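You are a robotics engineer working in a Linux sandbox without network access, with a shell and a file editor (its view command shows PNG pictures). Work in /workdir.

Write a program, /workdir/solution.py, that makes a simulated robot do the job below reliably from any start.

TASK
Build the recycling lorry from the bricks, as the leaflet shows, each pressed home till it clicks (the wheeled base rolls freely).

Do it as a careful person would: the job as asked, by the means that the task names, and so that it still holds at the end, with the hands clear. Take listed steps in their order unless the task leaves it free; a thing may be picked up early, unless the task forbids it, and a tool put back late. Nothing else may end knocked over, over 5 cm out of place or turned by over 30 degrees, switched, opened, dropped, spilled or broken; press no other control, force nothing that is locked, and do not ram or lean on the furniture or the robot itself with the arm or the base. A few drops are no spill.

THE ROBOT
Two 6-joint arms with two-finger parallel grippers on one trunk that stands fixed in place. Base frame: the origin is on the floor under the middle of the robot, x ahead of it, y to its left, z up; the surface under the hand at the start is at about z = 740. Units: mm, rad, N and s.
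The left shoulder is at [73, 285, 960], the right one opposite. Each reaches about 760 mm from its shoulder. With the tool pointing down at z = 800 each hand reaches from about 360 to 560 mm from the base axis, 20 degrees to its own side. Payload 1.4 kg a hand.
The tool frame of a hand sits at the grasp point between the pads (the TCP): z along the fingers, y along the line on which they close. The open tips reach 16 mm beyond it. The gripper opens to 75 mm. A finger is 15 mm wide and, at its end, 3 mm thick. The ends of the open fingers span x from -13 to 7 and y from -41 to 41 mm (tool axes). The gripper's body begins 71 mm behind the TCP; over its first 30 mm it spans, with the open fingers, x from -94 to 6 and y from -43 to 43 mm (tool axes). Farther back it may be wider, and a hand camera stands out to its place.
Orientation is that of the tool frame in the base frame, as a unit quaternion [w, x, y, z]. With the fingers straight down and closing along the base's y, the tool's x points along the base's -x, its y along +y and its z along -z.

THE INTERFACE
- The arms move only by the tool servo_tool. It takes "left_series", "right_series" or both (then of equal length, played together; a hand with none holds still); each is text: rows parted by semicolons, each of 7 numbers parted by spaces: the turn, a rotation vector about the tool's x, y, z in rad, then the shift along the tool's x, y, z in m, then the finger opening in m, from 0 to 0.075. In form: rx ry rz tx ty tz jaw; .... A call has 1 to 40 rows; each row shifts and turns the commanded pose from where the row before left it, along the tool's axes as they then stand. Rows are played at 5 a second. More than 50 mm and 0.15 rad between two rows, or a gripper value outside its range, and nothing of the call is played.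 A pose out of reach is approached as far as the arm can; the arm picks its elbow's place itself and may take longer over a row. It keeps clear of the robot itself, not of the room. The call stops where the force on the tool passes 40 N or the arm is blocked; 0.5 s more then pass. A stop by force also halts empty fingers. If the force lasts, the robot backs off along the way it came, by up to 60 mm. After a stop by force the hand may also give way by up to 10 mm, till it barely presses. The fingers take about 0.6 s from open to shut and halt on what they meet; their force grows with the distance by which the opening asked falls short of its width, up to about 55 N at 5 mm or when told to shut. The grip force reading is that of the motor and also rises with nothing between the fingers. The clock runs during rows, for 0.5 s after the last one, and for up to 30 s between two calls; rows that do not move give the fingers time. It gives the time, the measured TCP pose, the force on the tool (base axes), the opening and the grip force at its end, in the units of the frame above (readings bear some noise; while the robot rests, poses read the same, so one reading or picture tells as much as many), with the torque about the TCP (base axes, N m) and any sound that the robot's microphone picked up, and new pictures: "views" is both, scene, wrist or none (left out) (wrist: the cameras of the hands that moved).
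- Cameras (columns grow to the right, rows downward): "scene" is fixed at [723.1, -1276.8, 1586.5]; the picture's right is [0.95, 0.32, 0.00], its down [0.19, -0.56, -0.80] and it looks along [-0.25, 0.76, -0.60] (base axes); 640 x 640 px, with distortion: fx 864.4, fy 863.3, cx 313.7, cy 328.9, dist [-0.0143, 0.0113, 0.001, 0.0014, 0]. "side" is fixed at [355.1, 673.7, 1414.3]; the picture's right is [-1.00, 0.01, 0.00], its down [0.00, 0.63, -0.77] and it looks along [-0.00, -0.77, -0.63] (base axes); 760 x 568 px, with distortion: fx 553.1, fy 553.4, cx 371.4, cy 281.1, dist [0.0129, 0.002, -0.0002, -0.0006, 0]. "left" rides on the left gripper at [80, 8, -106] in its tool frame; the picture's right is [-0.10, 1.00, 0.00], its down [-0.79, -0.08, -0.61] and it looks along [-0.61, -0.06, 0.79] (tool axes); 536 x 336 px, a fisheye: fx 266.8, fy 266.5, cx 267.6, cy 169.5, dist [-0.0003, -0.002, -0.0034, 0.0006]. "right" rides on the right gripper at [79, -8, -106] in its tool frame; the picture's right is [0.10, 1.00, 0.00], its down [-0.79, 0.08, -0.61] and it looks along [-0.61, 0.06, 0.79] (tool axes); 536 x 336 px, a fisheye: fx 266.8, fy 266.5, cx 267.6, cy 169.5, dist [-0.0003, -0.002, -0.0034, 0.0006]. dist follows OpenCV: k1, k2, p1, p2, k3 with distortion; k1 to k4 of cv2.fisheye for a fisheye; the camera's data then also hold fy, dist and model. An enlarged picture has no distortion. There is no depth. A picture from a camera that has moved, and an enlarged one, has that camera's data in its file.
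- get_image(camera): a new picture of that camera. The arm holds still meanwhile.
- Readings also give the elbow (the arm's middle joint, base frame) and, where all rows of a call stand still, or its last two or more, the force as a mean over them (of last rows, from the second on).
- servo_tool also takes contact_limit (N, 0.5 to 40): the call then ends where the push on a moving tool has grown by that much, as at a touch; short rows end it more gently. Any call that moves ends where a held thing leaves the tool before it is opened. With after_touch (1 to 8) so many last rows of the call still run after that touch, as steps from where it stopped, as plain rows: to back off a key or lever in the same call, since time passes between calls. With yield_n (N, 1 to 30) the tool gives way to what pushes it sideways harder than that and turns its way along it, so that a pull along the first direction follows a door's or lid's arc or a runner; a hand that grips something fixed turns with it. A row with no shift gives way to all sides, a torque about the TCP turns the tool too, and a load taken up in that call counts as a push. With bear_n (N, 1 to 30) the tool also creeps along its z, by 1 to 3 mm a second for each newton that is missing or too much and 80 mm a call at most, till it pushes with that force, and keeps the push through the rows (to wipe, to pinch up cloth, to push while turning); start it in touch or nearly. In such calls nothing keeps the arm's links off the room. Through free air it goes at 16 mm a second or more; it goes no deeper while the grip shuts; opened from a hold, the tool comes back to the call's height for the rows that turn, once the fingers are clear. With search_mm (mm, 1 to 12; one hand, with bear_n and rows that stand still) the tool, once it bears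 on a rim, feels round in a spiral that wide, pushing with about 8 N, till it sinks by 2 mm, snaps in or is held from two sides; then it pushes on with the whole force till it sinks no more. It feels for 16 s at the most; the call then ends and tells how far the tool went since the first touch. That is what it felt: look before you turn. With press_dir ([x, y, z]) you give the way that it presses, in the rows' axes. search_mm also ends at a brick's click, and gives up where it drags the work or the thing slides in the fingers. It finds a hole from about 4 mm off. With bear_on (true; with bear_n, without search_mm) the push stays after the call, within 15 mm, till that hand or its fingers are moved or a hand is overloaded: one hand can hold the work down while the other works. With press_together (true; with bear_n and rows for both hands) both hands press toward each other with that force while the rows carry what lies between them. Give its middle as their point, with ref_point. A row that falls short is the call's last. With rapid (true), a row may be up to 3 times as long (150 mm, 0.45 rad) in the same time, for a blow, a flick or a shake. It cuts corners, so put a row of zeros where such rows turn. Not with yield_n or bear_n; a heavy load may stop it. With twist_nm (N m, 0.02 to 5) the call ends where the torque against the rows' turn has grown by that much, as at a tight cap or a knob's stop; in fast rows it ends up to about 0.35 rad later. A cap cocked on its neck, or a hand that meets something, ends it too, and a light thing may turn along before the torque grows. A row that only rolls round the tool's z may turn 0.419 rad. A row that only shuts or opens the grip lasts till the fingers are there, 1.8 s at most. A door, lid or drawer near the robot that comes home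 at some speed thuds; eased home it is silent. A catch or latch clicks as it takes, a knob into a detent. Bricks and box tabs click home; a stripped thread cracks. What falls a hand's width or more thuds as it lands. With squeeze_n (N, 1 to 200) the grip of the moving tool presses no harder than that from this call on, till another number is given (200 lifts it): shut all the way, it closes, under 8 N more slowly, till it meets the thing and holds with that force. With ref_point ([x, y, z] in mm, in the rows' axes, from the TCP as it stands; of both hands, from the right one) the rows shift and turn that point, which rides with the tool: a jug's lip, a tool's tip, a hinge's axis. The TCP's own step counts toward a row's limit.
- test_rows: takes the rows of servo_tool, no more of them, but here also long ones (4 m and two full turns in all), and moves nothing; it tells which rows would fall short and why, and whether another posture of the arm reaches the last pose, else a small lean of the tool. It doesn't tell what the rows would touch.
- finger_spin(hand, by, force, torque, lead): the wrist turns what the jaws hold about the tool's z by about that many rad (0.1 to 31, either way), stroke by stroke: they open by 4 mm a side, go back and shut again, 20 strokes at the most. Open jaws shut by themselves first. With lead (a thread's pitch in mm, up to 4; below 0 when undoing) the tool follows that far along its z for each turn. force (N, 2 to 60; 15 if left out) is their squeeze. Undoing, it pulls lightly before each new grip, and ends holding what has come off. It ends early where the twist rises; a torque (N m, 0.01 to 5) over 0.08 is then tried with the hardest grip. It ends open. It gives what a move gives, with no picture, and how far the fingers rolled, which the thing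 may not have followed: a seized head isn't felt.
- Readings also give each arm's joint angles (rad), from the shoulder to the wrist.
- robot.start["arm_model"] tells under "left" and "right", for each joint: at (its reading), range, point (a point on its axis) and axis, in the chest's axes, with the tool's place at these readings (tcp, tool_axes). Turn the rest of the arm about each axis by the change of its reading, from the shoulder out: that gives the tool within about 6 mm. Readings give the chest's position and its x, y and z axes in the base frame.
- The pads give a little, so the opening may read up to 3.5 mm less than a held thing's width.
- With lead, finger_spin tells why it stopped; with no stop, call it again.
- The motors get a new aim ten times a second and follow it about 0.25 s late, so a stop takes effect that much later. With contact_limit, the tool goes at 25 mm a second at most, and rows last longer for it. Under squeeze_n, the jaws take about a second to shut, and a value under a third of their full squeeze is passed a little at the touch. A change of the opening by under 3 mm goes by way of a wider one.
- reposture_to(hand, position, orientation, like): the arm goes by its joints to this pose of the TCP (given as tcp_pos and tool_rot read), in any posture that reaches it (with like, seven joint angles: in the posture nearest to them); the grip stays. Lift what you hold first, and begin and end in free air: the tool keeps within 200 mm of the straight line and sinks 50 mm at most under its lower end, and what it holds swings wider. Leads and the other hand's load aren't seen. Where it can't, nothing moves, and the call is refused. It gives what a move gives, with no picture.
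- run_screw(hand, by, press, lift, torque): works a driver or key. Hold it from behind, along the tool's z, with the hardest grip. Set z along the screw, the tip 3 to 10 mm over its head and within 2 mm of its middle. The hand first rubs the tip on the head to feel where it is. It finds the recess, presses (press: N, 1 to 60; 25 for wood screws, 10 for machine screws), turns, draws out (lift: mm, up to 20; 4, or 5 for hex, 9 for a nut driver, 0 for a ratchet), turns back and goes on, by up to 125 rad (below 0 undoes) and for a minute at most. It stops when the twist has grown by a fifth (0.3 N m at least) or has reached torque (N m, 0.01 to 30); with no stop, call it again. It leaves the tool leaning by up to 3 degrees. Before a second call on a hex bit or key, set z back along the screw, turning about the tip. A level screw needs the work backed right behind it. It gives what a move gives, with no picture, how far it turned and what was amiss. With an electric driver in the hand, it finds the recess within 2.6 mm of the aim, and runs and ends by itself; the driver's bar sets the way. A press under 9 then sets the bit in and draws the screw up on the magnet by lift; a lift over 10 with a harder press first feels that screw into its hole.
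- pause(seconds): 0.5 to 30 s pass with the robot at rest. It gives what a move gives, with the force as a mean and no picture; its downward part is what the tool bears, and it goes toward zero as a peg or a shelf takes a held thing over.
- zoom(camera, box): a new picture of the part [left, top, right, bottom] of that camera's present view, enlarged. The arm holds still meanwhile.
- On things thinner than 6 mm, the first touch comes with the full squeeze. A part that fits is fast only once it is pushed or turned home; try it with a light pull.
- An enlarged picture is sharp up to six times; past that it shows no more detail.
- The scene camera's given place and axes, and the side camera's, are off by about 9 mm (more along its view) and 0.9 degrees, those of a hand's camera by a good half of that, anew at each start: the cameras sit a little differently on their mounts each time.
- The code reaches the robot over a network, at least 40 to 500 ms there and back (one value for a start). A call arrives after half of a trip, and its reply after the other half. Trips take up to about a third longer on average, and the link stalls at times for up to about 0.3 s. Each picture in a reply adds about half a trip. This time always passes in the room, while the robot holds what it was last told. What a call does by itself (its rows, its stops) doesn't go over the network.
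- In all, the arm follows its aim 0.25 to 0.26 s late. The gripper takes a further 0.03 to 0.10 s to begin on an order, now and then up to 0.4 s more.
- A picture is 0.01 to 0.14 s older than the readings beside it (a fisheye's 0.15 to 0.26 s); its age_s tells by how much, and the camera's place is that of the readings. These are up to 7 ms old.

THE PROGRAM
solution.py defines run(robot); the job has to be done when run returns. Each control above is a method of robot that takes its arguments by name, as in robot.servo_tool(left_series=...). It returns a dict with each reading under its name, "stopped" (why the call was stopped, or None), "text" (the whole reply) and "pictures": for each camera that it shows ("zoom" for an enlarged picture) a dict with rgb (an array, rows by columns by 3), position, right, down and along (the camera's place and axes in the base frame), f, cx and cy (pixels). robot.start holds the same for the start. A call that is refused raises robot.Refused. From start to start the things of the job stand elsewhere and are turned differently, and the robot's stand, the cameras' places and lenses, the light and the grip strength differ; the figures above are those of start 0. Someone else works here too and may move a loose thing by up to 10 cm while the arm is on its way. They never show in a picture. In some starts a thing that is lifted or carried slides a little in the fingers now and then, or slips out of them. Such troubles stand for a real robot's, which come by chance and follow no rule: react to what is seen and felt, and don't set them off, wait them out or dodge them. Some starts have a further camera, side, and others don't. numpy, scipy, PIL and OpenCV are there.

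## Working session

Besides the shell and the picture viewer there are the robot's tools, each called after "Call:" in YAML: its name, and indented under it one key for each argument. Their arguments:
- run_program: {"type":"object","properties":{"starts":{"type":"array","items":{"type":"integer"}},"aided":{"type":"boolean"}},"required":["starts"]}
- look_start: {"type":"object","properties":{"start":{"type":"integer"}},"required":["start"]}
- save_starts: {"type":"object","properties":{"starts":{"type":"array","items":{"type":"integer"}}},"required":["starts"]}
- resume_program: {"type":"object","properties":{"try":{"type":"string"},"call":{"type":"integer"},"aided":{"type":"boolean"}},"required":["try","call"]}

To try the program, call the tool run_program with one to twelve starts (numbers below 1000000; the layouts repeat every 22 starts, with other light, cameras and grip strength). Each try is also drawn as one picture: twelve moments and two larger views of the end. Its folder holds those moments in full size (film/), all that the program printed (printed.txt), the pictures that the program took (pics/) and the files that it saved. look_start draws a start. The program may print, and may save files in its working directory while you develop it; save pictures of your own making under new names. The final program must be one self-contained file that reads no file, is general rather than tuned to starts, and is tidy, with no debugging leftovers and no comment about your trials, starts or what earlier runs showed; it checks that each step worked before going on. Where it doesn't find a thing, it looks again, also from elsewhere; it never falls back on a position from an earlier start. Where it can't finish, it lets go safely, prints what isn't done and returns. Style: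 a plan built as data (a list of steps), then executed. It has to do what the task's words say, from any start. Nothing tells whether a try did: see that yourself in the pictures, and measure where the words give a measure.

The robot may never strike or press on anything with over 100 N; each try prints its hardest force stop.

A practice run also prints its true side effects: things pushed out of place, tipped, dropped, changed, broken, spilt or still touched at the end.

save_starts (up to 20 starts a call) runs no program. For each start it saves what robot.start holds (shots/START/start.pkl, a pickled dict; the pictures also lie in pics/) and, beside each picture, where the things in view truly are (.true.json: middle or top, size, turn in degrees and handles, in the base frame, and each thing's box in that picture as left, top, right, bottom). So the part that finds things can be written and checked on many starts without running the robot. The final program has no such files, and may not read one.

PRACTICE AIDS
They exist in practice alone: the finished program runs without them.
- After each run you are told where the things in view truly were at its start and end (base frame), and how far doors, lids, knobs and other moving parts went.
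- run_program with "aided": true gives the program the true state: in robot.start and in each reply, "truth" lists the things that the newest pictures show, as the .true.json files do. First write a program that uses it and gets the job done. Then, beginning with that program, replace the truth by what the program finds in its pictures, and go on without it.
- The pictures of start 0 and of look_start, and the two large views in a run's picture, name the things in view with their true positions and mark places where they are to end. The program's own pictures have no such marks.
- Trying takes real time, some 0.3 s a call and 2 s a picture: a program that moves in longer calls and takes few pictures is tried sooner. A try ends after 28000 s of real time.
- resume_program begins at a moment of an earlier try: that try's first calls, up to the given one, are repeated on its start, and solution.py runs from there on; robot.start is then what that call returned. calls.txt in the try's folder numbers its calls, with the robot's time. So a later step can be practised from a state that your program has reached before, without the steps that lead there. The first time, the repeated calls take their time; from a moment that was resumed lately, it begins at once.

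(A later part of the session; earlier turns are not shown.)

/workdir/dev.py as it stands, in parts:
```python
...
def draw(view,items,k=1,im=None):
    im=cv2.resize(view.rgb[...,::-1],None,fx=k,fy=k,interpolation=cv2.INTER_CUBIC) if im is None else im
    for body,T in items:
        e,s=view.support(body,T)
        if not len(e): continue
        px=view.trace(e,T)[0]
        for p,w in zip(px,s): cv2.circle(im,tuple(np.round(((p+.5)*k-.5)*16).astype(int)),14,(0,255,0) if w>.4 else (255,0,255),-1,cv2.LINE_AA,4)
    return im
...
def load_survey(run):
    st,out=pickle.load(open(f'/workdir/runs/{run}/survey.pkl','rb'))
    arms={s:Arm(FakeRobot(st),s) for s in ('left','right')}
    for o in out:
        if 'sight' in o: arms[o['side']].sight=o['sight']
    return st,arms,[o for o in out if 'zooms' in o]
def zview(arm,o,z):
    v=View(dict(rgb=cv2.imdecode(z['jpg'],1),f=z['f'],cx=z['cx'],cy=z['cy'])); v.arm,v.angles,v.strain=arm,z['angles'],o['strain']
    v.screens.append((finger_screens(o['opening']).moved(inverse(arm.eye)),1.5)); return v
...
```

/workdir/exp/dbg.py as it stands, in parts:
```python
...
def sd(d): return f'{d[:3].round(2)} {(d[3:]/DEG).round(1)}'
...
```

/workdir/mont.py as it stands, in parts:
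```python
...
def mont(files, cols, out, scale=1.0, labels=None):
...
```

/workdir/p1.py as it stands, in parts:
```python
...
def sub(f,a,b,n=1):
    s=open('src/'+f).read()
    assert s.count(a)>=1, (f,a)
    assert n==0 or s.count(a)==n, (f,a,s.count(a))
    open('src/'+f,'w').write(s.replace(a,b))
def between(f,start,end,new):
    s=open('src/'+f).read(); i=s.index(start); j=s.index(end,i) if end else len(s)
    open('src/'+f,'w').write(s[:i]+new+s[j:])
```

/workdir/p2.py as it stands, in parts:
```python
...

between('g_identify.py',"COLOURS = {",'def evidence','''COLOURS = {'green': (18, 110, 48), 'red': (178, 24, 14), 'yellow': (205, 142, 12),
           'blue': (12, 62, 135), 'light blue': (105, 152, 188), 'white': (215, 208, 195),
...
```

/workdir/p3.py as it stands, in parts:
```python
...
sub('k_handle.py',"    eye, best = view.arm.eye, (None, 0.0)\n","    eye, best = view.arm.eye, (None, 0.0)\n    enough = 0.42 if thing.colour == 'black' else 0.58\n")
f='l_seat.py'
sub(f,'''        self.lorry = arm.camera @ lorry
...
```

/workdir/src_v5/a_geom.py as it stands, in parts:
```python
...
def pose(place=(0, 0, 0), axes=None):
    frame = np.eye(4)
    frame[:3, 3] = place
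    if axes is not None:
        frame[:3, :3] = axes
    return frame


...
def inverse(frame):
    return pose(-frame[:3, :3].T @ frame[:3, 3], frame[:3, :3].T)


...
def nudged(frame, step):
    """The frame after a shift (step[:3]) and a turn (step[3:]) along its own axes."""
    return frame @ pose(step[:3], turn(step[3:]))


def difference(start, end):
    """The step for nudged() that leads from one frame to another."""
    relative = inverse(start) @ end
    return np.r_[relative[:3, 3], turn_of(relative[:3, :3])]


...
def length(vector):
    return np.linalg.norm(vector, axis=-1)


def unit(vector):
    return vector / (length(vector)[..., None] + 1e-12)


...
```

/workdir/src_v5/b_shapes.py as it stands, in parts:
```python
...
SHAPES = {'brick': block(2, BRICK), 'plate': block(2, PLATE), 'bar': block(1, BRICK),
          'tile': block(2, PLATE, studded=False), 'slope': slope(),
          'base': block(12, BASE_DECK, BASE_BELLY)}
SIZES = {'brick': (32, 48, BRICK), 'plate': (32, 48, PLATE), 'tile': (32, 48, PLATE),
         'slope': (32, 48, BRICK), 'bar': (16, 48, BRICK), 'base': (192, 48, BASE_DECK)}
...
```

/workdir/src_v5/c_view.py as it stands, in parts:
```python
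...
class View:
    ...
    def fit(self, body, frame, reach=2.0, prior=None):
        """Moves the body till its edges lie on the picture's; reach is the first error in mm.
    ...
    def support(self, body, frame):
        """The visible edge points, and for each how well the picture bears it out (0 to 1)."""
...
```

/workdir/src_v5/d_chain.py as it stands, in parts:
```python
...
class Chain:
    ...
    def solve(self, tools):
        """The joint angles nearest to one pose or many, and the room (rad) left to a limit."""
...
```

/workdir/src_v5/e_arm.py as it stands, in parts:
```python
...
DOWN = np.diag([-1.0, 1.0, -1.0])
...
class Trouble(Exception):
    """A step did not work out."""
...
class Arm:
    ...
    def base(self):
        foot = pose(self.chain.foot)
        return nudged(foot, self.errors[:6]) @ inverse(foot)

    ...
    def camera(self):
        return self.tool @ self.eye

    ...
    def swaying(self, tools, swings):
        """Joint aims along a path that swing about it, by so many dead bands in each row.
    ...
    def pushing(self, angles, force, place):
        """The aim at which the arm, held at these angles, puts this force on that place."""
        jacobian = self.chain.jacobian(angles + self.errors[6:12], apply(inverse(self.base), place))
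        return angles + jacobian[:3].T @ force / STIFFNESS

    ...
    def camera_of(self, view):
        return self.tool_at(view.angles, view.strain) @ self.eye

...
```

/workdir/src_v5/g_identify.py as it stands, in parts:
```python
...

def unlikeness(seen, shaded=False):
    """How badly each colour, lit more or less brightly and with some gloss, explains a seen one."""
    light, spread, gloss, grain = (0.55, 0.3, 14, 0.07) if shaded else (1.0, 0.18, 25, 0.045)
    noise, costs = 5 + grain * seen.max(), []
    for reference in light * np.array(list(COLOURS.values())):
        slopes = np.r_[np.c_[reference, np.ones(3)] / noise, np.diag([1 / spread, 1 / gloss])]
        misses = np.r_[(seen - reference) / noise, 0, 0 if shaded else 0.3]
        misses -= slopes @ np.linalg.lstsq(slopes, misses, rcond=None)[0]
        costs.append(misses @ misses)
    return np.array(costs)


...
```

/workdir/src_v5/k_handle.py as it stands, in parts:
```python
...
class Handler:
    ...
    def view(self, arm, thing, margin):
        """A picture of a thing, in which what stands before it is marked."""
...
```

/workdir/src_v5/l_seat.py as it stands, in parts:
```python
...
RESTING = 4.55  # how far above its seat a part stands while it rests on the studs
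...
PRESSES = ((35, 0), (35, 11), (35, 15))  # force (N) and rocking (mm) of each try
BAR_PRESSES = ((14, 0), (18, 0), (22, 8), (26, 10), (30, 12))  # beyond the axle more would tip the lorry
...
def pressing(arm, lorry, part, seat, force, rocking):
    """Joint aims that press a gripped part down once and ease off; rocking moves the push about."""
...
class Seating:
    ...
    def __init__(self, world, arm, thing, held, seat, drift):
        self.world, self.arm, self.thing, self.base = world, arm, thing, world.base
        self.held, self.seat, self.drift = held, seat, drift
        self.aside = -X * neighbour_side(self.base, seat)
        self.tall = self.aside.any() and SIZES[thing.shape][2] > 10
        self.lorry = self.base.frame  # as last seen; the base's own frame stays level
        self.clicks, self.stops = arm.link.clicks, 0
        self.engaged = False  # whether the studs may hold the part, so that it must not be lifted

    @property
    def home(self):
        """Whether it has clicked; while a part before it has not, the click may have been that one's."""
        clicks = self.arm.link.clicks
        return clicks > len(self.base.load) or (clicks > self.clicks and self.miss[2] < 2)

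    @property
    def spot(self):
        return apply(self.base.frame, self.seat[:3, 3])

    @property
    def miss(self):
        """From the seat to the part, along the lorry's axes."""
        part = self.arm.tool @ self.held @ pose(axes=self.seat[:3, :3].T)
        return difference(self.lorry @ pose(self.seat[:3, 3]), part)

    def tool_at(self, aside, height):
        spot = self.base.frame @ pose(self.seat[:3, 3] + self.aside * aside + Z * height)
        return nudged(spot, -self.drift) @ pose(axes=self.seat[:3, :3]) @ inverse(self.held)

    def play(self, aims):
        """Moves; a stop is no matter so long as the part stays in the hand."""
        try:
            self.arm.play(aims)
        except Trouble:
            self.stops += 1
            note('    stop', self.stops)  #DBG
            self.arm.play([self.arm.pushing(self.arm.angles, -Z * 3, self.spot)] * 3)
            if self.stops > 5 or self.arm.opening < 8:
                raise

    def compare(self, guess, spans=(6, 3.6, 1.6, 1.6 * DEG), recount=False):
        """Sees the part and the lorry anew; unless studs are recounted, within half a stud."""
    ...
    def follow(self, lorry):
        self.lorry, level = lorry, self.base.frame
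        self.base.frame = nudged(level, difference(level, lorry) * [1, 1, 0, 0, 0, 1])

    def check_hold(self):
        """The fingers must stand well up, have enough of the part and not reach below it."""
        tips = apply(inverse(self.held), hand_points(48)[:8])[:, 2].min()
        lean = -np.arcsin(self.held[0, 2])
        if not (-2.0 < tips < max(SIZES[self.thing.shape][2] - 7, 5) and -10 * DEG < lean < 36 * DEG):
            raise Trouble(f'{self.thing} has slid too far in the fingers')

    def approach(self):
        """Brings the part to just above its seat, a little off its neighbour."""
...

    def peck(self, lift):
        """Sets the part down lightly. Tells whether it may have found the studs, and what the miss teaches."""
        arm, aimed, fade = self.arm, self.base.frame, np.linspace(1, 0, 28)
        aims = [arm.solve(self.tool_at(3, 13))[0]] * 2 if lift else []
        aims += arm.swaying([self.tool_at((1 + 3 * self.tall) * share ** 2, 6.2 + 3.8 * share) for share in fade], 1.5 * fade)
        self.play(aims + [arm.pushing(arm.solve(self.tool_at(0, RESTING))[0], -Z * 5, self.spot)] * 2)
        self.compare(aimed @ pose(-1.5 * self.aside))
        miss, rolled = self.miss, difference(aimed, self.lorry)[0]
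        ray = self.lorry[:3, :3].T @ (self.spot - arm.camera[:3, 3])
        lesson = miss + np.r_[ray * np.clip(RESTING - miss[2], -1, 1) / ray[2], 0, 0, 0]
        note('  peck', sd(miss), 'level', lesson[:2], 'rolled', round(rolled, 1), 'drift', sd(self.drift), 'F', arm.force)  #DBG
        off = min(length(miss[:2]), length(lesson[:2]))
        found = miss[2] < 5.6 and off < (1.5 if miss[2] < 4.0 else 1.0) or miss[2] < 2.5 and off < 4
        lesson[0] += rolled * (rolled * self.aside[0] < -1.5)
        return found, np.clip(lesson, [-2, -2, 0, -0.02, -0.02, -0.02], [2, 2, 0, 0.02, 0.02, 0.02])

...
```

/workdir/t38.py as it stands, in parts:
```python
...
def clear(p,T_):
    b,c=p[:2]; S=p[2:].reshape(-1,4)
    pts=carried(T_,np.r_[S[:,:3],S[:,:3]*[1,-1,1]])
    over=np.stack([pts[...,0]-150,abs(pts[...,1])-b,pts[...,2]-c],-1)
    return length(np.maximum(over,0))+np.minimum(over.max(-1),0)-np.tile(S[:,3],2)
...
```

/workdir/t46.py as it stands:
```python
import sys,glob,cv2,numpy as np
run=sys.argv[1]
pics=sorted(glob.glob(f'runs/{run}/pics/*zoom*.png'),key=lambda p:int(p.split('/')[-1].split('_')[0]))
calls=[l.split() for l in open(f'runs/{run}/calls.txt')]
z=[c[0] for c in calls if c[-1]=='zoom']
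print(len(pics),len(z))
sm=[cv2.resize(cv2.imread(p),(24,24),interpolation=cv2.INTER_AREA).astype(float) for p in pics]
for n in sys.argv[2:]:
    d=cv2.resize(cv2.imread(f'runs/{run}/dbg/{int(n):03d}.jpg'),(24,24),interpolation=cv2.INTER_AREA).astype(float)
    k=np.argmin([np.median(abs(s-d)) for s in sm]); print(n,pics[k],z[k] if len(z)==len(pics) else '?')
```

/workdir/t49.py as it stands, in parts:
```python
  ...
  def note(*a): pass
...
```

```bash
cd /workdir; cat src/a_geom.py src/b_shapes.py; cat p1.py lg.sh t49.py dev.py
```

```text
"""Builds the recycling lorry of the leaflet from loose bricks."""
import contextlib
import itertools
import re

import cv2
import numpy as np
from scipy.spatial.transform import Rotation


# ------------------------------------------------------------------ geometry (mm, rad)

X, Y, Z = np.eye(3)
DEG = np.pi / 180


def turn(vector):
    return cv2.Rodrigues(np.asarray(vector, float))[0]


def turn_of(matrix):
    return Rotation.from_matrix(matrix).as_rotvec()


def pose(place=(0, 0, 0), axes=None):
    frame = np.eye(4)
    frame[:3, 3] = place
    if axes is not None:
        frame[:3, :3] = axes
    return frame


def flat(x, y, z, yaw=0.0):
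    return pose((x, y, z), turn(Z * yaw))


def inverse(frame):
    return pose(-frame[:3, :3].T @ frame[:3, 3], frame[:3, :3].T)


def apply(frame, points):
    return np.asarray(points, float) @ frame[:3, :3].T + frame[:3, 3]


def carried(frames, points):
    """Points that ride with a frame, for each of many poses of it."""
    return points @ frames[:, :3, :3].transpose(0, 2, 1) + frames[:, None, :3, 3]


def shifted(frame, offset):
    return pose(frame[:3, 3] + offset, frame[:3, :3])


def nudged(frame, step):
    """The frame after a shift (step[:3]) and a turn (step[3:]) along its own axes."""
    return frame @ pose(step[:3], turn(step[3:]))


def difference(start, end):
    """The step for nudged() that leads from one frame to another."""
    relative = inverse(start) @ end
    return np.r_[relative[:3, 3], turn_of(relative[:3, :3])]


def yaw_of(frame):
    return np.arctan2(frame[1, 0], frame[0, 0])


def tilt_of(frame):
    return np.arccos(np.clip(frame[2, 2], -1, 1))


def wrap(angle, period=2 * np.pi):
    return (angle + period / 2) % period - period / 2


def length(vector):
    return np.linalg.norm(vector, axis=-1)


def unit(vector):
    return vector / (length(vector)[..., None] + 1e-12)


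def box_gap(points, box):
    """The distance from points to an upright box that reaches down to the floor (below 0 inside).

    A box is given by x, y, yaw, half length, half width and top."""
    x, y, yaw, half_x, half_y, top = box
    local = (points - [x, y, top]) @ turn(Z * yaw)
    over = np.concatenate([abs(local[..., :2]) - [half_x, half_y], local[..., 2:]], axis=-1)
    return length(np.maximum(over, 0)) + np.minimum(over.max(axis=-1), 0)


def side_gap(points, box):
    """The same as seen from above."""
    return box_gap(points * [1, 1, 0], box)


# ------------------------------------------------------------------ shapes of the parts

PITCH, PLAY, BEVEL = 16.0, 0.25, 0.15
BRICK, PLATE = 19.2, 6.4
STUD_HEIGHT, STUD_OUTER, STUD_INNER = 4.15, 4.6, 2.92
BASE_DECK, BASE_BELLY = 32.0, 21.7


class Body:
    """Convex solids and hollow studs, with points along their edges."""

    def __init__(self, edges, solids, studs):
        self.edges = edges  # a row holds a point, its tangent and the normals of two faces
        self.solids = solids  # each an array of planes: n . x + d <= 0 inside
        self.studs = studs  # the middle of each stud's foot

    def moved(self, frame):
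        axes, place = frame[:3, :3], frame[:3, 3]
        edges = self.edges @ axes.T
        edges[:, 0] += place
        solids = [np.c_[s[:, :3] @ axes.T, s[:, 3] - s[:, :3] @ axes.T @ place]
                  for s in self.solids]
        return Body(edges, solids, apply(frame, self.studs))

    def topped(self, other):
        """This body with another set on top of it, less the studs which that covers."""
        def free(points):
            planes = other.solids[0]
            return (points @ planes[:, :3].T + planes[:, 3]).max(axis=1) > -0.5

        return Body(np.r_[self.edges[free(self.edges[:, 0])], other.edges], self.solids + other.solids,
                    np.r_[self.studs[free(self.studs + 2 * Z)], other.studs])

    def hides(self, points, eye, margin=-0.25):
        """Which points the solids, grown by the margin, hide from the eye."""
        hidden = np.zeros(len(points), bool)
        for planes in self.solids:
            here = points @ planes[:, :3].T + planes[:, 3] - margin
            rise = (eye - points) @ planes[:, :3].T
            cut = -here / np.where(np.abs(rise) < 1e-9, 1e-9, rise)
            enter = np.where(rise <= -1e-9, cut, 0).max(axis=1)
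            leave = np.where(rise > -1e-9, cut, 1).min(axis=1)
            hidden |= enter < leave
        return hidden

    def visible(self, edges, eye):
        """Those of its edge points that an eye at this place sees."""
        sight = eye - edges[:, 0]
        facing = np.einsum('nij,nj->ni', edges[:, 2:], unit(sight)).max(axis=1) > 0.05
        edges, sight = edges[facing], sight[facing]
        points = edges[:, 0]
        hidden = self.hides(points, eye)
        if len(self.studs):
            climb = self.studs[:, 2] + STUD_HEIGHT - points[:, 2:]
            near = (climb > 0.5) & (climb < 30)
            for drop in (0.0, STUD_HEIGHT / 2):
                share = np.maximum(climb - drop, 0) / np.maximum(sight[:, 2:], 1e-3)
                dx = points[:, :1] + share * sight[:, :1] - self.studs[:, 0]
                dy = points[:, 1:2] + share * sight[:, 1:2] - self.studs[:, 1]
                hidden |= (near & (dx * dx + dy * dy < (STUD_OUTER + 0.3) ** 2)).any(axis=1)
        return edges[~hidden]


def prism(profile, width, studs=(), spacing=1.6):
    """A profile in x and z (anticlockwise), drawn out along y, with studs on top."""
    corners = np.array([(x, 0, z) for x, z in profile], float)
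    sides = np.roll(corners, -1, axis=0) - corners
    normals = np.cross(Y, unit(sides))
    edges = []

    def line(start, end, first, second):
        count = max(2, int(length(end - start) / spacing))
        for share in (np.arange(count) + 0.5) / count:
            edges.append([start + share * (end - start), unit(end - start), first, second])

    half = Y * width / 2
    for k, corner in enumerate(corners):
        line(corner - half, corner + half, normals[k - 1], normals[k])
        for sign in (-1, 1):
            line(corner + sign * half, corner + sides[k] + sign * half, normals[k], sign * Y)
    studs = np.array([(x, y, corners[:, 2].max()) for x, y in studs]).reshape(-1, 3)
    for stud, angle in itertools.product(studs, np.arange(12) * np.pi / 6):
        for radius, phase in ((STUD_OUTER, 0), (STUD_INNER, np.pi / 12)):
            out = np.array([np.cos(angle + phase), np.sin(angle + phase), 0])
            edges.append([stud + radius * out + Z * STUD_HEIGHT, np.cross(Z, out), Z, Z])
    planes = np.c_[normals, -(normals * corners).sum(axis=1)]
    planes = np.r_[planes, [[0, 1, 0, -width / 2], [0, -1, 0, -width / 2]]]
    return Body(np.array(edges), [planes], studs)


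def block(rows, height, bottom=0.0, studded=True):
    """A part three studs wide; its origin is under its middle, its y runs across the lorry."""
    half = rows * PITCH / 2 - PLAY
    studs = [((r - (rows - 1) / 2) * PITCH, c * PITCH) for r in range(rows) for c in (-1, 0, 1)]
    low, high = bottom + BEVEL, height - BEVEL
    return prism([(-half, low), (half, low), (half, high), (-half, high)],
                 3 * PITCH - 2 * PLAY, studs if studded else ())


def slope():
    half, high = PITCH - PLAY, BRICK - BEVEL
    return prism([(-half, BEVEL), (half, BEVEL), (half, high), (0.6, high), (-half, 6.6)],
                 3 * PITCH - 2 * PLAY, [(PITCH / 2, c * PITCH) for c in (-1, 0, 1)])


SHAPES = {'brick': block(2, BRICK), 'plate': block(2, PLATE), 'bar': block(1, BRICK),
          'tile': block(2, PLATE, studded=False), 'slope': slope(),
          'base': block(12, BASE_DECK, BASE_BELLY)}
SIZES = {'brick': (32, 48, BRICK), 'plate': (32, 48, PLATE), 'tile': (32, 48, PLATE),
         'slope': (32, 48, BRICK), 'bar': (16, 48, BRICK), 'base': (192, 48, BASE_DECK)}
TRACK = 76.0  # the base's width over its wheels
CORNERS = np.array(list(itertools.product((-0.5, 0.5), (-0.5, 0.5), (0, 1))))


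def middle_of(shape, frame):
    return apply(frame, Z * SIZES[shape][2] / 2)
import re
def sub(f,a,b,n=1):
    s=open('src/'+f).read()
    assert s.count(a)>=1, (f,a)
    assert n==0 or s.count(a)==n, (f,a,s.count(a))
    open('src/'+f,'w').write(s.replace(a,b))
def between(f,start,end,new):
    s=open('src/'+f).read(); i=s.index(start); j=s.index(end,i) if end else len(s)
    open('src/'+f,'w').write(s[:i]+new+s[j:])
#!/bin/bash
# lg.sh RUN [from] [to] [grep -v pattern]: log lines between two picture numbers
awk -v a=${2:-0} -v b=${3:-9999} '{ if (match($0,/^\[[0-9]+\]/)) n=substr($0,2,RLENGTH-2)+0; if (n>=a && n<=b) print }' runs/$1/log.txt | grep -v "study\|thing \|lacking\|look from\|^  File\|^    \|${4:-zzzz}" | sed 's/  */ /g; s/\[ /[/g; s/ \]/]/g' | cut -c1-${W:-170}
from dev import *
import re
def world_of(run):
    n=int(re.findall(r'start(\d+)',run)[0]); st=pickle.load(open(f'shots/{n%22}/start.pkl','rb'))
    w=Workshop(FakeRobot(st)); W=w.world
    for l in open(f'runs/{run}/log.txt'):
        if 'lacking' in l and 'mat [' in l: W.mat=tuple(float(v) for v in l.split('mat [')[1].split(']')[0].split())
        m=re.match(r'\[\d+\] thing (.*) (\w+) \d+ \d+ \[(.*?)\] yaw (\S+) up \[(.*?)\]',l)
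        if m:
            up=np.array([float(v) for v in m[5].split()])*DEG; z=np.r_[up,np.sqrt(max(1-up@up,0))]
            if m[2]=='bar' and z[2]<.5: continue
            x=np.array([np.cos(float(m[4])*DEG),np.sin(float(m[4])*DEG),0]); x[2]=-(x@z)/z[2]; x=unit(x)
            t=Thing(m[2],pose([float(v) for v in m[3].split()],np.c_[x,np.cross(z,x),z])); t.misfits[NAMES.index(m[1])]=-9; t.weight=1; W.things.append(t)
    W.near,W.far=W.mat[0]-W.mat[3]-5,W.mat[0]+W.mat[3]+5
    w.arm=min(W.arms,key=lambda arm: length(arm.chain.foot - W.base.middle)); w.berth=berths(W,w.arm)[0][0]
    return w
def plan(w,t):
    res=[]
    w.hands.reaches=lambda *a: True
    w.hands.take=lambda thing,o: res.append(o) or inverse(o.tool)
    w.hands.put=lambda arm,thing,held,tg,c: res.append(releases(w.world,arm,thing,held,res[0].width+10,tg,c)[0])
    w.stage(t); return res
if __name__=='__main__':
  def note(*a): pass
  for run in sys.argv[1:]:
    w=world_of(run); print(run,w.arm.side,np.round(w.world.mat,2))
    for t in w.world.things:
        if t.shape=='base' or t.colour in SPARE_COLOURS: continue
        g=grips(w.world,w.arm,t,True); d=g[0].cost if g else np.inf
        if d<3.5 and not(SIZES[t.shape][2]<10 and abs(t.frame[2,1])>.07): continue
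        r=plan(w,t)
        if not r: print('  NONE',t,fmt(t.frame),round(d,1)); continue
        o=r[0]; T=t.frame@o.tool
        if o.cost>1.5 or r[1]>4: print('  ',t,t.frame[:3,3].round(),round(tilt_of(t.frame)/DEG),'direct',round(d,1),o.arm.side,'grip',round(o.cost,1),'put',round(r[1],1),'w',o.width,o.opening,'lean/roll',(np.arcsin([o.tool[2,0],o.tool[2,1]])/DEG).round())
import sys, json, glob, pickle, time, numpy as np, cv2
for _f in ['/workdir/src/a_geom.py','/workdir/exp/dbg.py']+sorted(glob.glob('/workdir/src/[b-z]_*.py')): exec(compile(open(_f).read(),_f,'exec'))
from mont import mont
np.set_printoptions(precision=2, suppress=True, linewidth=200)
def loadpic(f):
    d=json.load(open(f[:-4]+'.json')); d={k:(np.array(v) if isinstance(v,list) else v) for k,v in d.items()}
    d['rgb']=cv2.imread(f)[...,::-1].copy(); return d
def camT(p):
    R=np.c_[p['right'],p['down'],p['along']]; u,_,v=np.linalg.svd(R); return pose(p['position'],u@v)
def draw(view,items,k=1,im=None):
    im=cv2.resize(view.rgb[...,::-1],None,fx=k,fy=k,interpolation=cv2.INTER_CUBIC) if im is None else im
    for body,T in items:
        e,s=view.support(body,T)
        if not len(e): continue
        px=view.trace(e,T)[0]
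        for p,w in zip(px,s): cv2.circle(im,tuple(np.round(((p+.5)*k-.5)*16).astype(int)),14,(0,255,0) if w>.4 else (255,0,255),-1,cv2.LINE_AA,4)
    return im
def fmt(T): return f'{T[:3,3]} yaw {yaw_of(T)/DEG:.1f} up {T[:2,2]/DEG}'
class FakeRobot:
    Refused=Exception
    def __init__(self,start): self.start=start
def set_arm(arm,pic,strain=0,opening=75):
    arm.angles=arm.aim=arm.chain.solve(camera_pose(pic)@inverse(arm.mount))[0]; arm.strain=strain; arm.opening=opening
def load_survey(run):
    st,out=pickle.load(open(f'/workdir/runs/{run}/survey.pkl','rb'))
    arms={s:Arm(FakeRobot(st),s) for s in ('left','right')}
    for o in out:
        if 'sight' in o: arms[o['side']].sight=o['sight']
    return st,arms,[o for o in out if 'zooms' in o]
def zview(arm,o,z):
    v=View(dict(rgb=cv2.imdecode(z['jpg'],1),f=z['f'],cx=z['cx'],cy=z['cy'])); v.arm,v.angles,v.strain=arm,z['angles'],o['strain']
    v.screens.append((finger_screens(o['opening']).moved(inverse(arm.eye)),1.5)); return v
def oview(arm,o):
    ov=Overview.__new__(Overview); ov.arm,ov.angles,ov.strain,ov.opening,ov.rgb=arm,o['angles'],o['strain'],o['opening'],o['rgb']; return ov
```

```bash
cd /workdir; cat t51.py | head -40; for r in runs/030_*; do grep -h "pressed\|=====" $r/log.txt | sed 's/  */ /g' | awk '/=====/{s=$3" "$4" "$5} /pressed/{print s, $0}' ; done | grep -v "True" | sed 's/\[[0-9]*\] pressed//; s/ F .*//' | cut -c1-100 | grep -v "bar" | head -90
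```

```text
import re,glob,numpy as np,pickle,cv2
from dev import *
num=lambda s:[float(x) for x in re.findall(r'-?\d+\.?\d*',s)]
G=[]
for d in sorted(glob.glob('runs/025_*')+glob.glob('runs/030_*')):
    shape=None; g=None
    for l in open(d+'/log.txt'):
        m=re.match(r'\[(\d+)\] +(\S+)(.*)',l)
        if not m: continue
        n,k,rest=int(m[1]),m[2],m[3]
        if k=='=====': shape=re.search(r'(brick|tile|slope|plate|bar)',rest)[1]; name=rest[:22]
        if k=='tips': g=dict(run=d,shape=shape,name=name,ev=[]); G.append(g)
        if k=='peck':
            v=num(rest); c=pickle.load(open(f'{d}/cmp/{n:03d}.pkl','rb'))
            ray=c['lorry'][:3,:3].T@apply(c['lorry'],c['seat'][:3,3])
            g['ev'].append(dict(kind='peck',n=n,miss=np.array(v[:3]),rot=np.array(v[3:6]),ray=ray/ray[2]))
        if k=='pressed' and 'again' not in rest:
            v=num(rest); g['ev'].append(dict(kind='press',n=n,force=v[0],rock=v[1],home='True' in rest,miss=np.array(v[2:5])))
pickle.dump(G,open('v/pecks.pkl','wb'))
for shape in ('brick','slope','tile','plate','bar'):
    Y=[];D=[]
    for g in G:
        if g['shape']!=shape: continue
        P=[e for e in g['ev'] if e['kind']=='peck' and e['miss'][2]<6]
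        ys=[e['miss'][2] for e in P if abs(e['miss'][1])>1.4]
        if ys:
            z0=np.median(ys); Y.append(z0)
            for e in P:
                if abs(e['miss'][1])<.7:
                    D.append((e['miss'][0]+e['ray'][0]*(4.55-z0),e['miss'][2]-z0))
    D=np.array(D); print(shape,'y-miss rest',len(Y),np.percentile(Y,[5,25,50,75,95]))
    for lo,hi in ((-9,-2),(-2,-1.2),(-1.2,-.7),(-.7,-.3),(-.3,.3),(.3,.7),(.7,1.2),(1.2,2),(2,9)):
        s=D[(D[:,0]>=lo)&(D[:,0]<hi),1]
        if len(s): print('   x',lo,hi,len(s),np.percentile(s,[10,50,90]))
red brick 16.0  35 0 False [0.78 1.47 3.75] [0.1 0.1 0. ]
red brick 16.0  35 0 False [-1.05 -0.78 3.54] [ 0.1 0.5 -0.1]
red brick 16.0  35 0 False [0.07 1.1 3.62] [-0.1 0.7 0. ]
yellow brick -16.0  35 0 False [-0.78 -0.77 4.66] [ 0.1 0.3 -0.3]
blue brick -48.0  35 0 False [0.45 1.21 3.72] [-0. 0.3 0. ]
grey tile 48.0  35 0 False [ 1.5 -0.5 3.86] [ 0.1 0.7 -0. ]
grey tile 48.0  35 0 False [0.05 1.37 3.92] [ 0. 0.2 -0.1]
grey tile 48.0  35 0 False [1.11 0.44 4.01] [-0. 0.5 -0. ]
grey tile 48.0  35 0 False [ 0.03 -0.07 -0.01] [-0. 0.4 0.3]
grey tile 16.0  35 0 False [ 0.09 0.04 -0.03] [ 0.1 -0. 0.3]
grey tile -16.0  35 0 False [-0.09 1.01 4.22] [-0.1 0.3 0.1]
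grey tile -16.0  35 0 False [-0.31 0.23 1.52] [ 0. -0.2 0. ]
grey tile -16.0  35 11 False [-0.54 0.06 0.35] [-0.3 1.6 -0.2]
grey tile -48.0  35 0 False [ 0.02 -1.08 3.35] [-0. 0.3 -0. ]
white plate 80.0  35 0 False [ 0.82 -0.4 3.39] [ 0.4 0.6 -0.3]
white plate 80.0  35 11 False [ 0.96 -0.5 3.17] [ 0.4 0.2 -0.4]
red brick 16.0  35 0 False [-0.61 -1.13 3.85] [-0. 0.3 -0.3]
yellow brick -16.0  35 0 False [-0.91 -0.21 3.84] [ 0. -0.7 -0.3]
yellow brick -16.0  35 11 False [-1.02 -0.17 3.92] [ 0. -0.8 -0.3]
white brick 80.0  35 0 False [0.81 1.3 4.07] [-0.2 0.3 -0.1]
white brick 80.0  35 0 False [ 0.48 -0.51 3.9 ] [-0.2 0.6 -0.1]
white brick 80.0  35 11 False [ 0.62 -0.34 4.12] [-0.2 1.7 -0. ]
green brick 48.0  35 0 False [-0.01 0.65 4.64] [ 0.1 -0.1 -0.1]
green brick 48.0  35 11 False [-0.43 -0.06 0.71] [-0.1 1.5 0.2]
red brick 16.0  35 0 False [-0.16 -0.89 3.85] [0.1 0.1 0.1]
red brick 16.0  35 11 False [-0.01 -0.82 3.91] [0.1 0.2 0.1]
light blue brick  35 0 False [0.03 0.02 2.5 ] [-0. 1.3 -0.1]
light blue brick  35 11 False [-0.04 -0.03 1.12] [-0. 1.6 -0.1]
blue brick -48.0  35 0 False [-0.37 1.02 3.73] [-0. 0.1 -0.3]
blue brick -48.0  35 0 False [-0.39 -0.29 3.63] [ 0. -0.2 -0.1]
blue brick -48.0  35 11 False [-0.43 -0.32 3.64] [ 0.1 -0.1 -0.2]
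white brick 80.0  35 0 False [0.32 0.02 1.43] [ 0.1 1. -0.1]
green brick 48.0  35 0 False [-0.79 0.83 3.75] [ 0.2 -0.2 -0.2]
green brick 48.0  35 0 False [-0.5 0.1 1.08] [ 0.3 0.7 -0.1]
red brick 16.0  35 0 False [ 0.03 -0.87 3.6 ] [-0. 0.4 -0.2]
red brick 16.0  35 11 False [ 0.16 -0.91 3.57] [ 0.1 0.5 -0.1]
red brick 16.0  35 0 False [0.92 1.07 3.69] [-0.2 0.1 0.2]
yellow brick -16.0  35 0 False [ 0.22 -0.73 3.89] [ 0.1 0. -0.3]
light blue brick  35 0 False [-0.19 0. 2.82] [0.1 0.6 0.1]
green brick 48.0  35 0 False [-0.23 0.93 4.39] [ 0.2 -0.2 0.4]
green brick 48.0  35 11 False [-0.15 0.77 4.47] [0.3 0.3 0.4]
red brick 16.0  35 0 False [-0.3 0.72 4.15] [-0.2 -0.1 0.2]
yellow brick -16.0  35 0 False [ 0.31 -0.02 0.08] [0.1 0.1 0. ]
black brick -80.0  35 0 False [-0.97 -0.69 4.08] [-0.2 0.2 0. ]
yellow brick -16.0  35 0 False [ 0.22 -1.07 3.91] [ 0.1 -0.4 -0.4]
yellow brick -16.0  35 0 False [-0.12 0.73 4.04] [-0.2 0. 0.3]
light blue brick  35 0 False [ 1.37 -0.52 3.88] [0. 0.2 0.3]
grey tile 48.0  35 0 False [-0.36 0.41 3.77] [ 0.2 -0.4 -0.4]
grey tile 48.0  35 11 False [0.03 0.36 3.62] [ 0.3 -1.6 -0.3]
grey tile 48.0  35 0 False [-0.19 0.29 3.53] [ 0.4 -0.7 -0.2]
grey tile 48.0  35 11 False [-0.35 0.28 3.71] [ 0.2 -1.6 -0.2]
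grey tile 48.0  35 0 False [ 2.31 -0.46 3.7 ] [-0.3 0.2 -0.2]
grey tile 48.0  35 0 False [ 0.69 0.08 -0.32] [ 0.3 0.6 -0. ]
grey tile 16.0  35 0 False [-0.96 -0.54 3.91] [ 0.1 -0.3 -0. ]
grey tile -16.0  35 0 False [0.07 0.88 3.82] [0.1 0.4 0.1]
grey tile -48.0  35 0 False [-0.18 -0.06 0.04] [ 0.3 0.6 -0.1]
white plate 80.0  35 0 False [ 0.87 -0.55 4.11] [0. 0.8 0.1]
white plate 80.0  35 0 False [0.46 0.51 3.95] [0.2 0.4 0.1]
green brick 48.0  35 0 False [0.02 0.71 4.78] [-0. 0.2 -0.5]
green brick 48.0  35 11 False [-0. 0.67 4.86] [-0.2 0.7 -0.5]
green brick 48.0  35 0 False [-0.06 -0.19 0.56] [ 0.1 -0.4 -0.2]
white brick 80.0  35 0 False [-0.16 0.88 4.13] [ 0.1 0.3 -0.1]
white brick 80.0  35 11 False [-0.14 0.8 4.08] [-0. 0.3 -0.1]
white brick 80.0  35 0 False [-0.03 0.92 4.13] [0.1 0.4 0.2]
white brick 80.0  35 11 False [0.02 0.82 4.02] [-0.1 0.4 -0. ]
green brick 48.0  35 0 False [ 0.99 -0.35 4.11] [ 0.1 0.3 -0.1]
green brick 48.0  35 0 False [1.44 0.12 3.88] [ 0. 0.5 -0.2]
green brick 48.0  35 0 False [0.65 0.34 4.25] [-0.1 0.2 -0.1]
green brick 48.0  35 11 False [0.56 0.38 4.38] [-0.1 0.5 -0.3]
red brick 16.0  35 0 False [-1.33 -0.27 3.77] [ 0.2 0.1 -0.4]
red brick 16.0  35 0 False [ 0.83 -0.94 3.87] [ 0.2 -0.1 -0.3]
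blue brick -48.0  35 0 False [-0.21 -0.98 3.59] [ 0.2 0.2 -0.1]
blue brick -48.0  35 0 False [0.51 1.08 3.69] [0.1 0.4 0. ]
light blue brick  35 0 False [-0.2 -0.01 0.01] [-0.2 0. -0.2]
orange slope -80.0  35 0 False [-0.51 0.7 4.04] [-0.3 -0.3 -0.5]
grey tile 48.0  35 0 False [ 1.93 -0.1 3.93] [-0.4 0.1 -0.2]
grey tile 48.0  35 0 False [ 1.4 -0.11 3.79] [ 0. -0.1 -0.1]
grey tile 48.0  35 0 False [-0.07 -0.14 -0.12] [-0. 0.7 -0.1]
grey tile 16.0  35 0 False [-0.43 1.39 3.91] [0.3 0.2 0.2]
grey tile -16.0  35 0 False [-0.25 0.01 1.36] [ 0.3 -0. 0.2]
grey tile -16.0  35 11 False [-0.48 -0.05 0.15] [-0.1 1.4 0.1]
green brick 48.0  35 0 False [0.11 0.87 4.37] [ 0.3 -0.6 0.2]
green brick 48.0  35 11 False [0.09 0.82 4.23] [ 0.2 -0.6 0.3]
red brick 16.0  35 0 False [-0.99 0.9 3.99] [-0. -0.1 -0.1]
light blue brick  35 0 False [ 0.65 -0.23 3.96] [0.3 0.6 0.6]
orange slope -80.0  35 0 False [-0.88 0.57 4.35] [ 0.5 0. -0.2]
grey tile 48.0  35 0 False [-0.18 0. 0.1 ] [ 0.4 -0.4 0. ]
grey tile 16.0  35 0 False [ 0.31 -0.14 -0.15] [ 0.4 0.4 -0. ]
green brick 48.0  35 0 False [-0.97 -0.01 4.27] [ 0.2 -0.5 -0.2]
green brick 48.0  35 11 False [-1.1 -0.21 4.24] [ 0.1 -0.8 0.3]
```

```bash
cd /workdir; cat > q1.py <<'EOF'
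from p1 import *
f='l_seat.py'
sub(f,"""        self.clicks, self.stops = arm.link.clicks, 0
""","""        self.clicks, self.stops = arm.link.clicks, 0
        self.gauges = []  # by how much the part has seemed too far away, whenever it lay on the studs
""")
between(f,"""    @property
    def miss(self):""","    def play(self, aims):",'''    @property
    def ray(self):
        """The line of sight to the seat along the lorry's axes, for each mm of height."""
        ray = self.lorry[:3, :3].T @ (self.spot - self.arm.camera[:3, 3])
        return ray / ray[2]

    @property
    def bias(self):
        """From where the part seems to be to where it is, along the lorry's axes."""
        return self.ray * np.clip(np.median(self.gauges or [0]), -2.6, 2.6)

    @property
    def miss(self):
        """From the seat to the part, along the lorry's axes."""
        part = self.arm.tool @ self.held @ pose(axes=self.seat[:3, :3].T)
        return difference(self.lorry @ pose(self.seat[:3, 3] - self.bias), part)

    def tool_at(self, aside, height, across=0.0):
        spot = self.base.frame @ pose(self.seat[:3, 3] - self.bias + self.aside * aside + [0, across, height])
        return nudged(spot, -self.drift) @ pose(axes=self.seat[:3, :3]) @ inverse(self.held)

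''')
between(f,"    def peck(self, lift):",None,'''    def peck(self, lift, across):
        """Sets the part down lightly, so far to one side of its seat.

        Tells whether it may have found the studs, and what the miss teaches."""
        arm, aimed, fade = self.arm, self.base.frame, np.linspace(1, 0, 28)
        aims = [arm.solve(self.tool_at(3, 13))[0]] * 2 if lift else []
        path = [self.tool_at((1 + 3 * self.tall) * share ** 2, 6.2 + 3.8 * share, across) for share in fade]
        touch = arm.pushing(arm.solve(self.tool_at(0, RESTING, across))[0], -Z * 5, self.spot)
        self.play(aims + arm.swaying(path, 1.5 * fade) + [touch] * 2)
        self.compare(aimed @ pose(-1.5 * self.aside))
        miss, rolled = self.miss, difference(aimed, self.lorry)[0]
        lesson = miss + np.r_[self.ray * np.clip(RESTING - miss[2], -1, 1) - Y * across, 0, 0, 0]
        if abs(miss[1]) > 1.3 and 1.5 < miss[2] < 6:
            self.gauges.append(self.bias[2] + RESTING - miss[2])
        note('  peck', sd(miss), 'level', lesson[:2], 'rolled', round(rolled, 1), 'drift', sd(self.drift), 'gauges', np.array(self.gauges[-3:]), 'F', arm.force)  #DBG
        off = min(length(miss[:2]), length(lesson[:2] + [0, across]))
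        found = miss[2] < 5.6 and off < (1.5 if miss[2] < 4.0 else 1.0) or miss[2] < 2.5 and off < 4
        lesson[0] += rolled * (rolled * self.aside[0] < -1.5)
        limits = np.array([2, 2, 0, 0.02, 0.02, 0.02])
        return found and abs(miss[1]) < 1.3 + 2 * (self.miss[2] < 2.5), np.clip(lesson, -limits, limits)

    def drive(self):
        """Presses till the click. Tells whether the part has gone onto the studs at all."""
        arm, narrow, self.engaged = self.arm, self.thing.shape == 'bar', True
        for force, rocking in BAR_PRESSES if narrow else PRESSES:
            lorry = inverse(arm.tool) @ self.lorry @ pose(Z * max(self.miss[2], 0) / 2)
            self.play(pressing(arm, self.base.frame, self.thing, self.seat, force, rocking))
            self.follow(arm.tool @ lorry)
            if arm.link.clicks <= len(self.base.load):
                self.compare(self.lorry, (3, 1.2, 2.4, 0))
            note('  pressed', force, rocking, self.home, sd(self.miss), 'F', arm.force)  #DBG
            if self.home or (rocking and self.miss[2] < 1.5):
                break
            astray = length(self.miss[:2]) > 1.0 or (narrow and force > 15 and self.miss[2] > 3.8)
            if self.miss[2] > 3.2 and (rocking or astray):
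                self.engaged = False
                break
        return self.engaged

    def finish(self):
        """Pecks at the seat till the part has gone onto its studs.

        How far a small part is from the camera is hard to see, so it is first set down beside its studs."""
        self.approach()
        small, high = self.thing.shape not in ('brick', 'slope'), 0
        for attempt in range(30):
            gauging = small and not self.gauges and attempt < 4
            found, lesson = self.peck(attempt > 0, 2.3 * gauging)
            if self.home or (found and self.drive()):
                return
            self.check_hold()
            self.drift += 0.35 * lesson
            high = high + 1 if self.miss[2] > 7.3 else 0
            if high > 5:
                break
        raise Trouble(f'{self.thing} does not find its studs')
''')
EOF
python q1.py; grep -h "peck" runs/030_*/log.txt | sed 's/  */ /g; s/\[ /[/g' | awk '{gsub(/[\[\]]/,""); z=$5; if (z>7.3) c++; n++} END {print c, n}'; for r in runs/030_*; do echo -n "$r: "; grep "peck\|=====" $r/log.txt | sed 's/  */ /g; s/\[ /[/g' | awk '/=====/{printf " |"} /peck/{gsub(/[\[\]]/,""); printf (($5>7.3)?"H":($5>6?"h":"."))}' | cut -c1-190; echo; done
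```

```text
153 547
runs/030_start134:  |. |..... |.. |. |... |. |.... |.... |... |... |. |. |....... |.... |hh.h.h. |.. |.. |.

runs/030_start136:  |...... |.. |.. |. |..... |. |.. |.. |.. |. |... |

runs/030_start137:  |.. |.. |. |... |.... |.. |.. |... |. |. |... |

runs/030_start139:  |... |.. |... |... |. |.... |. |.. |.. |.. |.. |.. |...... |..h.hh. |. |. |...... |.....

runs/030_start140:  |...... |.... |.... |.. |........ |. |..... |..... |.. |... |. |.. |..... |h..hh. |.. |. |. |.

runs/030_start143:  |..... |... |. |. |.. |.. |.... |. |.. |. |. |.. |.. |. |. |. |. |..

runs/030_start144:  |....... |.. |. |

runs/030_start147: 
runs/030_start148:  |.... |.. |. |.. |... |. |. |. |. |.. |... |.. |. |h.hh... |. |. |........ |HHHHHHHHHHHHHHHHHHHHHHHHHHHHHHHHHHHHHHHHHHHHHHHHHHHHHHHHHHHHHHHHHHHHHHHHHHHHHHHHHHHHHHHHHHHHHHHHHHHHHHHHHHHHHHHHH

runs/030_start149:  |. |... |.. |. |. |. |.. |. |. |. |.. |.. |. |h.hhhh.... |. |. |. |.

runs/030_start151:  |.... |...... |.. |. |... |. |.. |. |...... |. |.... |... |........ |. |.hh. |.. |.... |.....

runs/030_start152: 
```

```bash
cd /workdir; cat > q1.py <<'EOF'
from p1 import *
f='l_seat.py'
between(f,"        lesson = miss + np.r_[self.ray","        note('  peck'",'''        astray = abs(miss[1]) > 1.3 and 1.5 < miss[2] < 6
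        if astray:
            self.gauges.append(self.bias[2] + RESTING - miss[2])
        lesson = miss + np.r_[self.ray * np.clip(RESTING - self.miss[2], -1, 1) - Y * across, 0, 0, 0]
''')
sub(f,"return found and abs(miss[1]) < 1.3 + 2 * (self.miss[2] < 2.5), np.clip","return found and not astray, np.clip")
EOF
python q1.py; python t46.py 030_start148 2>&1 | head -3; grep -n "=====" runs/030_start148/log.txt | tail -1; W=170 ./lg.sh 030_start148 0 9999 'trim\|cmp\|peck\|slots' | awk '/===== orange bar/{p=1} p' | head -40; grep "bar" runs/030_start148/log.txt | grep "study\|thing" | cut -c1-170 | head -20
```

```text
625 625
659:[212] ===== orange bar 88.0 76.80000000000001 [ 258.  -458.9  748.9] yaw -108.7 up [55.5 14.1] cpu 162 wall 2846
[212] ===== orange bar 88.0 76.80000000000001 [258. -458.9 748.9] yaw -108.7 up [55.5 14.1] cpu 162 wall 2846
[212] direct inf
[212] shift with right 1.4 4.2 width 48.0 64.0 tool z [0.91 0. -0.41]
[213] sight 14 0.76 [0.16 -1.04 -1.72] [-0.1 0.8 1.2]
[214] watch 0.72 [0. 0.98 0.45] [-0.1 0. -0.1]
[214] at grip [-0.18 -1.11 5.26] force [-2.9 1.1 2.5]
[215] watch 0.74 [0.03 0.02 0.3] [-0. 0.1 -0.]
[215] at grip [-0.47 -0.98 4.91] force [0.1 0.7 2.6]
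[216] watch 0.73 [0.08 0.03 -0.18] [0.1 -0. -0.1]
[216] at grip [-0.71 -1.08 4.69] force [0.8 0.7 2.7]
[217] watch 0.73 [0.15 0.01 0.05] [0. 0. -0.1]
[217] at grip [-0.49 -0.69 4.77] force [-0.4 0. 3.3]
[218] held 0.66 [-0.99 0.07 -0.55] [0.3 0.3 0.1] opening 47.0
[218] put 2.2 [359.5 -510. 749.] yaw 0.0 up [0. 0.]
[218] direct 0.0
[219] sight 14 0.66 [1.31 1.16 3.83] [0. 0.2 0.3]
[220] watch 0.62 [0.65 -0.66 0.04] [0.1 -0.2 0.1]
[220] at grip [1. 2.6 -0.27] force [-1.1 0.3 -0.4]
[221] watch 0.61 [-0.55 -0.39 0.37] [0.1 0. 0.]
[221] at grip [1.39 0.81 -0.4] force [-0.5 0.8 -0.6]
[222] held 0.51 [0.17 0.12 -0.3] [-0.2 1.8 0.1] opening 47.0
[222] tips [0.37 -0.15 5.68] lean 14
[254] seating the orange bar does not find its studs
[254] TROUBLE the orange bar does not find its studs
[254] direct 2.0
[255] sight 14 0.66 [-0.67 1.95 0.44] [-0.4 0.1 -0.4]
[256] watch 0.61 [-0.31 -0.05 -0.52] [0.1 -0.2 0.1]
[256] at grip [-0.34 1.42 0.99] force [-1.7 1.5 0.3]
[257] held 0.5 [0.73 0.23 -0.26] [0.1 -0.4 -0.2] opening 47.0
[257] tips [-1.7 -0.22 7.04] lean 11
[289] seating the orange bar does not find its studs
[289] TROUBLE the orange bar does not find its studs
[289] direct 4.0
[289] shift with right 0.0 0.2 width 48.0 64.0 tool z [0.21 -0. -0.98]
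[290] sight 14 0.67 [-1.59 3.5 0.36] [0.3 0.3 -0.7]
[291] watch 0.61 [0.54 0.45 -0.45] [-0. -0.2 0.1]
[291] at grip [-2.2 1.63 2.3] force [-1.4 1.4 -0.4]
[292] watch 0.61 [-0.09 -0.15 0.01] [-0. 0.1 0.]
[292] at grip [-0.2 1.65 0.26] force [-1.3 0.8 0.9]
[293] held 0.5 [0.26 0.18 -0.34] [-0. 1.9 0.] opening 47.0
[0]   study 0.57 bar orange 0.75 45 1.0 True [ 261.7 -452.6  749. ] yaw 143.8 up [55.4 14.6] [1.2  0.65]
[0]   study 0.58 bar orange 0.84 47 0.75 False [ 255.7 -461.1  749.1] yaw 143.1 up [55.4 14.6] [12.09]
[0]   study 0.59 bar orange 0.85 57 1.0 True [ 257.4 -461.3  752. ] yaw -84.4 up [55.7 13.3] [4.1]
[0] thing orange bar 2 103 [ 255.6 -458.6  748.8] yaw -101.2 up [55.6 14. ] [inf]
```

```bash
cd /workdir; ls v/*.pkl; ls t5*.py t6*.py 2>/dev/null; cat t23.py | head -30; ls -t t*.py | head -3; cat $(ls -t t*.py | head -1) | head -40
```

```text
v/id0.pkl
v/id1.pkl
v/id16.pkl
v/id3.pkl
v/id4.pkl
v/id7.pkl
v/pecks.pkl
v/tints.pkl
t5.py
t50.py
t51.py
t52.py
t53.py
t54.py
t6.py
from dev import *
cv2.setNumThreads(1)
for run in sys.argv[1:]:
  st,arms,out=load_survey('019_start'+run); res=[]; t=time.time()
  for k,o in enumerate(out):
    arm=arms[o['side']]
    for j,z in enumerate(o['zooms']):
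        v=zview(arm,o,z); s,kind,place,yaw=z['hint']
        e,sc,shape,T=identify(v,place,yaw,{'base':UPRIGHT} if kind=='base' else {k:STANCES[k] for k in shapes_for(v,place)})
        if kind=='base' and shape: T,sc=best_slot(v,SHAPES['base'],T); e=evidence(v,SHAPES['base'],T)
        if shape: res.append(dict(k=k,j=j,hint=s,e=e,sc=sc,shape=shape,T=T,W=arm.camera_of(v)@T,tint=tint(v,shape,T),n=len(v.outline(SHAPES[shape],T)[0])))
  print(run,len(res),time.time()-t); pickle.dump(res,open(f'v/id{run}.pkl','wb'))
t54.py
t53.py
t52.py
from dev import *
rows=[]
for n in (595,607,623,625,632,641,654):
    p=loadpic(f'runs/030_start136/pics/{n}_zoom.png'); T=camT(p); v=View(p)
    g=cv2.GaussianBlur(v.rgb.max(axis=2).astype(float),(0,0),1.5)
    out=[]
    for col in (20,60,480,515):
        k=np.argmax(np.diff(g[:,col])>4)
        out.append((col,k))
    R=np.array([T[:3,:3]@v.rays(o) for o in out])
    print(n,T[:3,3].round(1),out,'x at z=851:',(T[0,3]+R[:,0]*(851-T[2,3])/R[:,2]).round(1),'slope',(R[:,0]/R[:,2]).round(2))
```

```bash
cd /workdir; cat > q1.py <<'EOF'
from p1 import *
sub('g_identify.py','''def unlikeness(''','''def stud_end(view, shape, frame):
    """Of a plain part's pose and that with its studs at the other end, the one which the picture bears out."""
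    body, middle = SHAPES[shape], pose(Z * SIZES[shape][2] / 2)
    other, facing = frame @ middle @ pose(axes=DOWN) @ inverse(middle), unit(inverse(frame @ middle)[:3, 3])[2]
    if shape not in ('brick', 'plate', 'bar') or abs(facing) < 0.3:
        return frame
    near, far = (frame, other) if facing > 0 else (other, frame)
    edges, borne = view.support(body, view.fit(body, near, 0.8)[0])
    rings = borne[edges[:, 0, 2] > SIZES[shape][2] + 1]
    if len(rings): note('  rings', round(facing, 2), len(rings), round(rings.mean(), 2))  #DBG
    return frame if len(rings) < 20 else near if rings.mean() > 0.25 else far


def unlikeness(''')
EOF
python q1.py; cat > t55.py <<'EOF'
from dev import *
import builtins
L=[]
def note(*a): L.append(a[1:])
ims=[]
for run in ('3','4','16','0'):
    st,arms,out=load_survey('019_start'+run)
    for r in pickle.load(open(f'v/id{run}.pkl','rb')):
        if r['shape']=='bar' and r['sc']>.66:
            o=out[r['k']]; v=zview(arms[o['side']],o,o['zooms'][r['j']]); L.clear()
            T=stud_end(v,'bar',r['T']); c=arms[o['side']].camera_of(v)
            print(run,round(r['sc'],2),r['W'][:3,3].round(),'z',r['W'][:3,2],L,'->',(c@T)[:3,2], round(unit(inverse(r['T'])[:3,3])[2],2))
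            if run!='0' and len(ims)<12:
                cv2.imwrite(f'v/s{len(ims)}.png',draw(v,[(SHAPES['bar'],T)])); ims.append(f'v/s{len(ims)}.png')
mont(ims,4,'v/a.png',0.5)
EOF
python t55.py
```

```text
3 0.79 [ 343. -616.  750.] z [ 1.    0.08 -0.05] [] -> [ 1.    0.08 -0.05] 0.05
3 0.7 [ 365. -610.  749.] z [-1.   -0.09  0.03] [] -> [-1.   -0.09  0.03] 0.19
[0]   rings -0.46 72 0.72
3 0.79 [ 346. -614.  748.] z [ 1.    0.09 -0.02] [] -> [-1.   -0.09  0.02] -0.44
[0]   rings -0.38 72 0.66
3 0.79 [ 343. -619.  747.] z [ 1.    0.1  -0.01] [] -> [-1.   -0.1   0.01] -0.36
[0]   rings 0.68 72 0.8
4 0.7 [338. 117. 745.] z [-0.02 -0.03  1.  ] [] -> [-0.02 -0.03  1.  ] 0.69
[0]   rings -0.7 72 0.24
4 0.93 [ 408. -570.  748.] z [ 0.26 -0.96  0.03] [] -> [ 0.26 -0.96  0.03] -0.69
4 0.88 [ 403. -572.  747.] z [ 0.26 -0.96  0.04] [] -> [ 0.26 -0.96  0.04] -0.25
[0]   rings -0.5 72 0.18
4 0.89 [ 406. -566.  750.] z [ 0.28 -0.96  0.03] [] -> [ 0.28 -0.96  0.03] -0.48
[0]   rings -0.83 72 0.2
4 0.89 [ 411. -560.  747.] z [ 0.27 -0.96  0.01] [] -> [ 0.27 -0.96  0.01] -0.83
[0]   rings 0.79 72 0.88
4 0.8 [341. 122. 756.] z [0.   0.04 1.  ] [] -> [0.   0.04 1.  ] 0.8
16 0.72 [ 279. -454.  749.] z [-0.97 -0.26  0.  ] [] -> [-0.97 -0.26  0.  ] 0.24
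[0]   rings 0.69 72 0.87
0 0.83 [ 440. -564.  750.] z [-0.04  0.01  1.  ] [] -> [-0.04  0.01  1.  ] 0.7
[0]   rings 0.69 72 0.89
0 0.84 [ 440. -563.  750.] z [-0.04  0.01  1.  ] [] -> [-0.04  0.01  1.  ] 0.7
0 0.69 [ 643. -341.  745.] z [-0.18 -0.98 -0.03] [] -> [-0.18 -0.98 -0.03] 0.05
[0]   rings 0.89 72 0.82
0 0.86 [ 437. -574.  752.] z [-0.02  0.03  1.  ] [] -> [-0.02  0.03  1.  ] 0.9
[0]   rings 0.71 72 0.79
0 0.86 [ 437. -570.  756.] z [-0.03  0.03  1.  ] [] -> [-0.03  0.03  1.  ] 0.72
```

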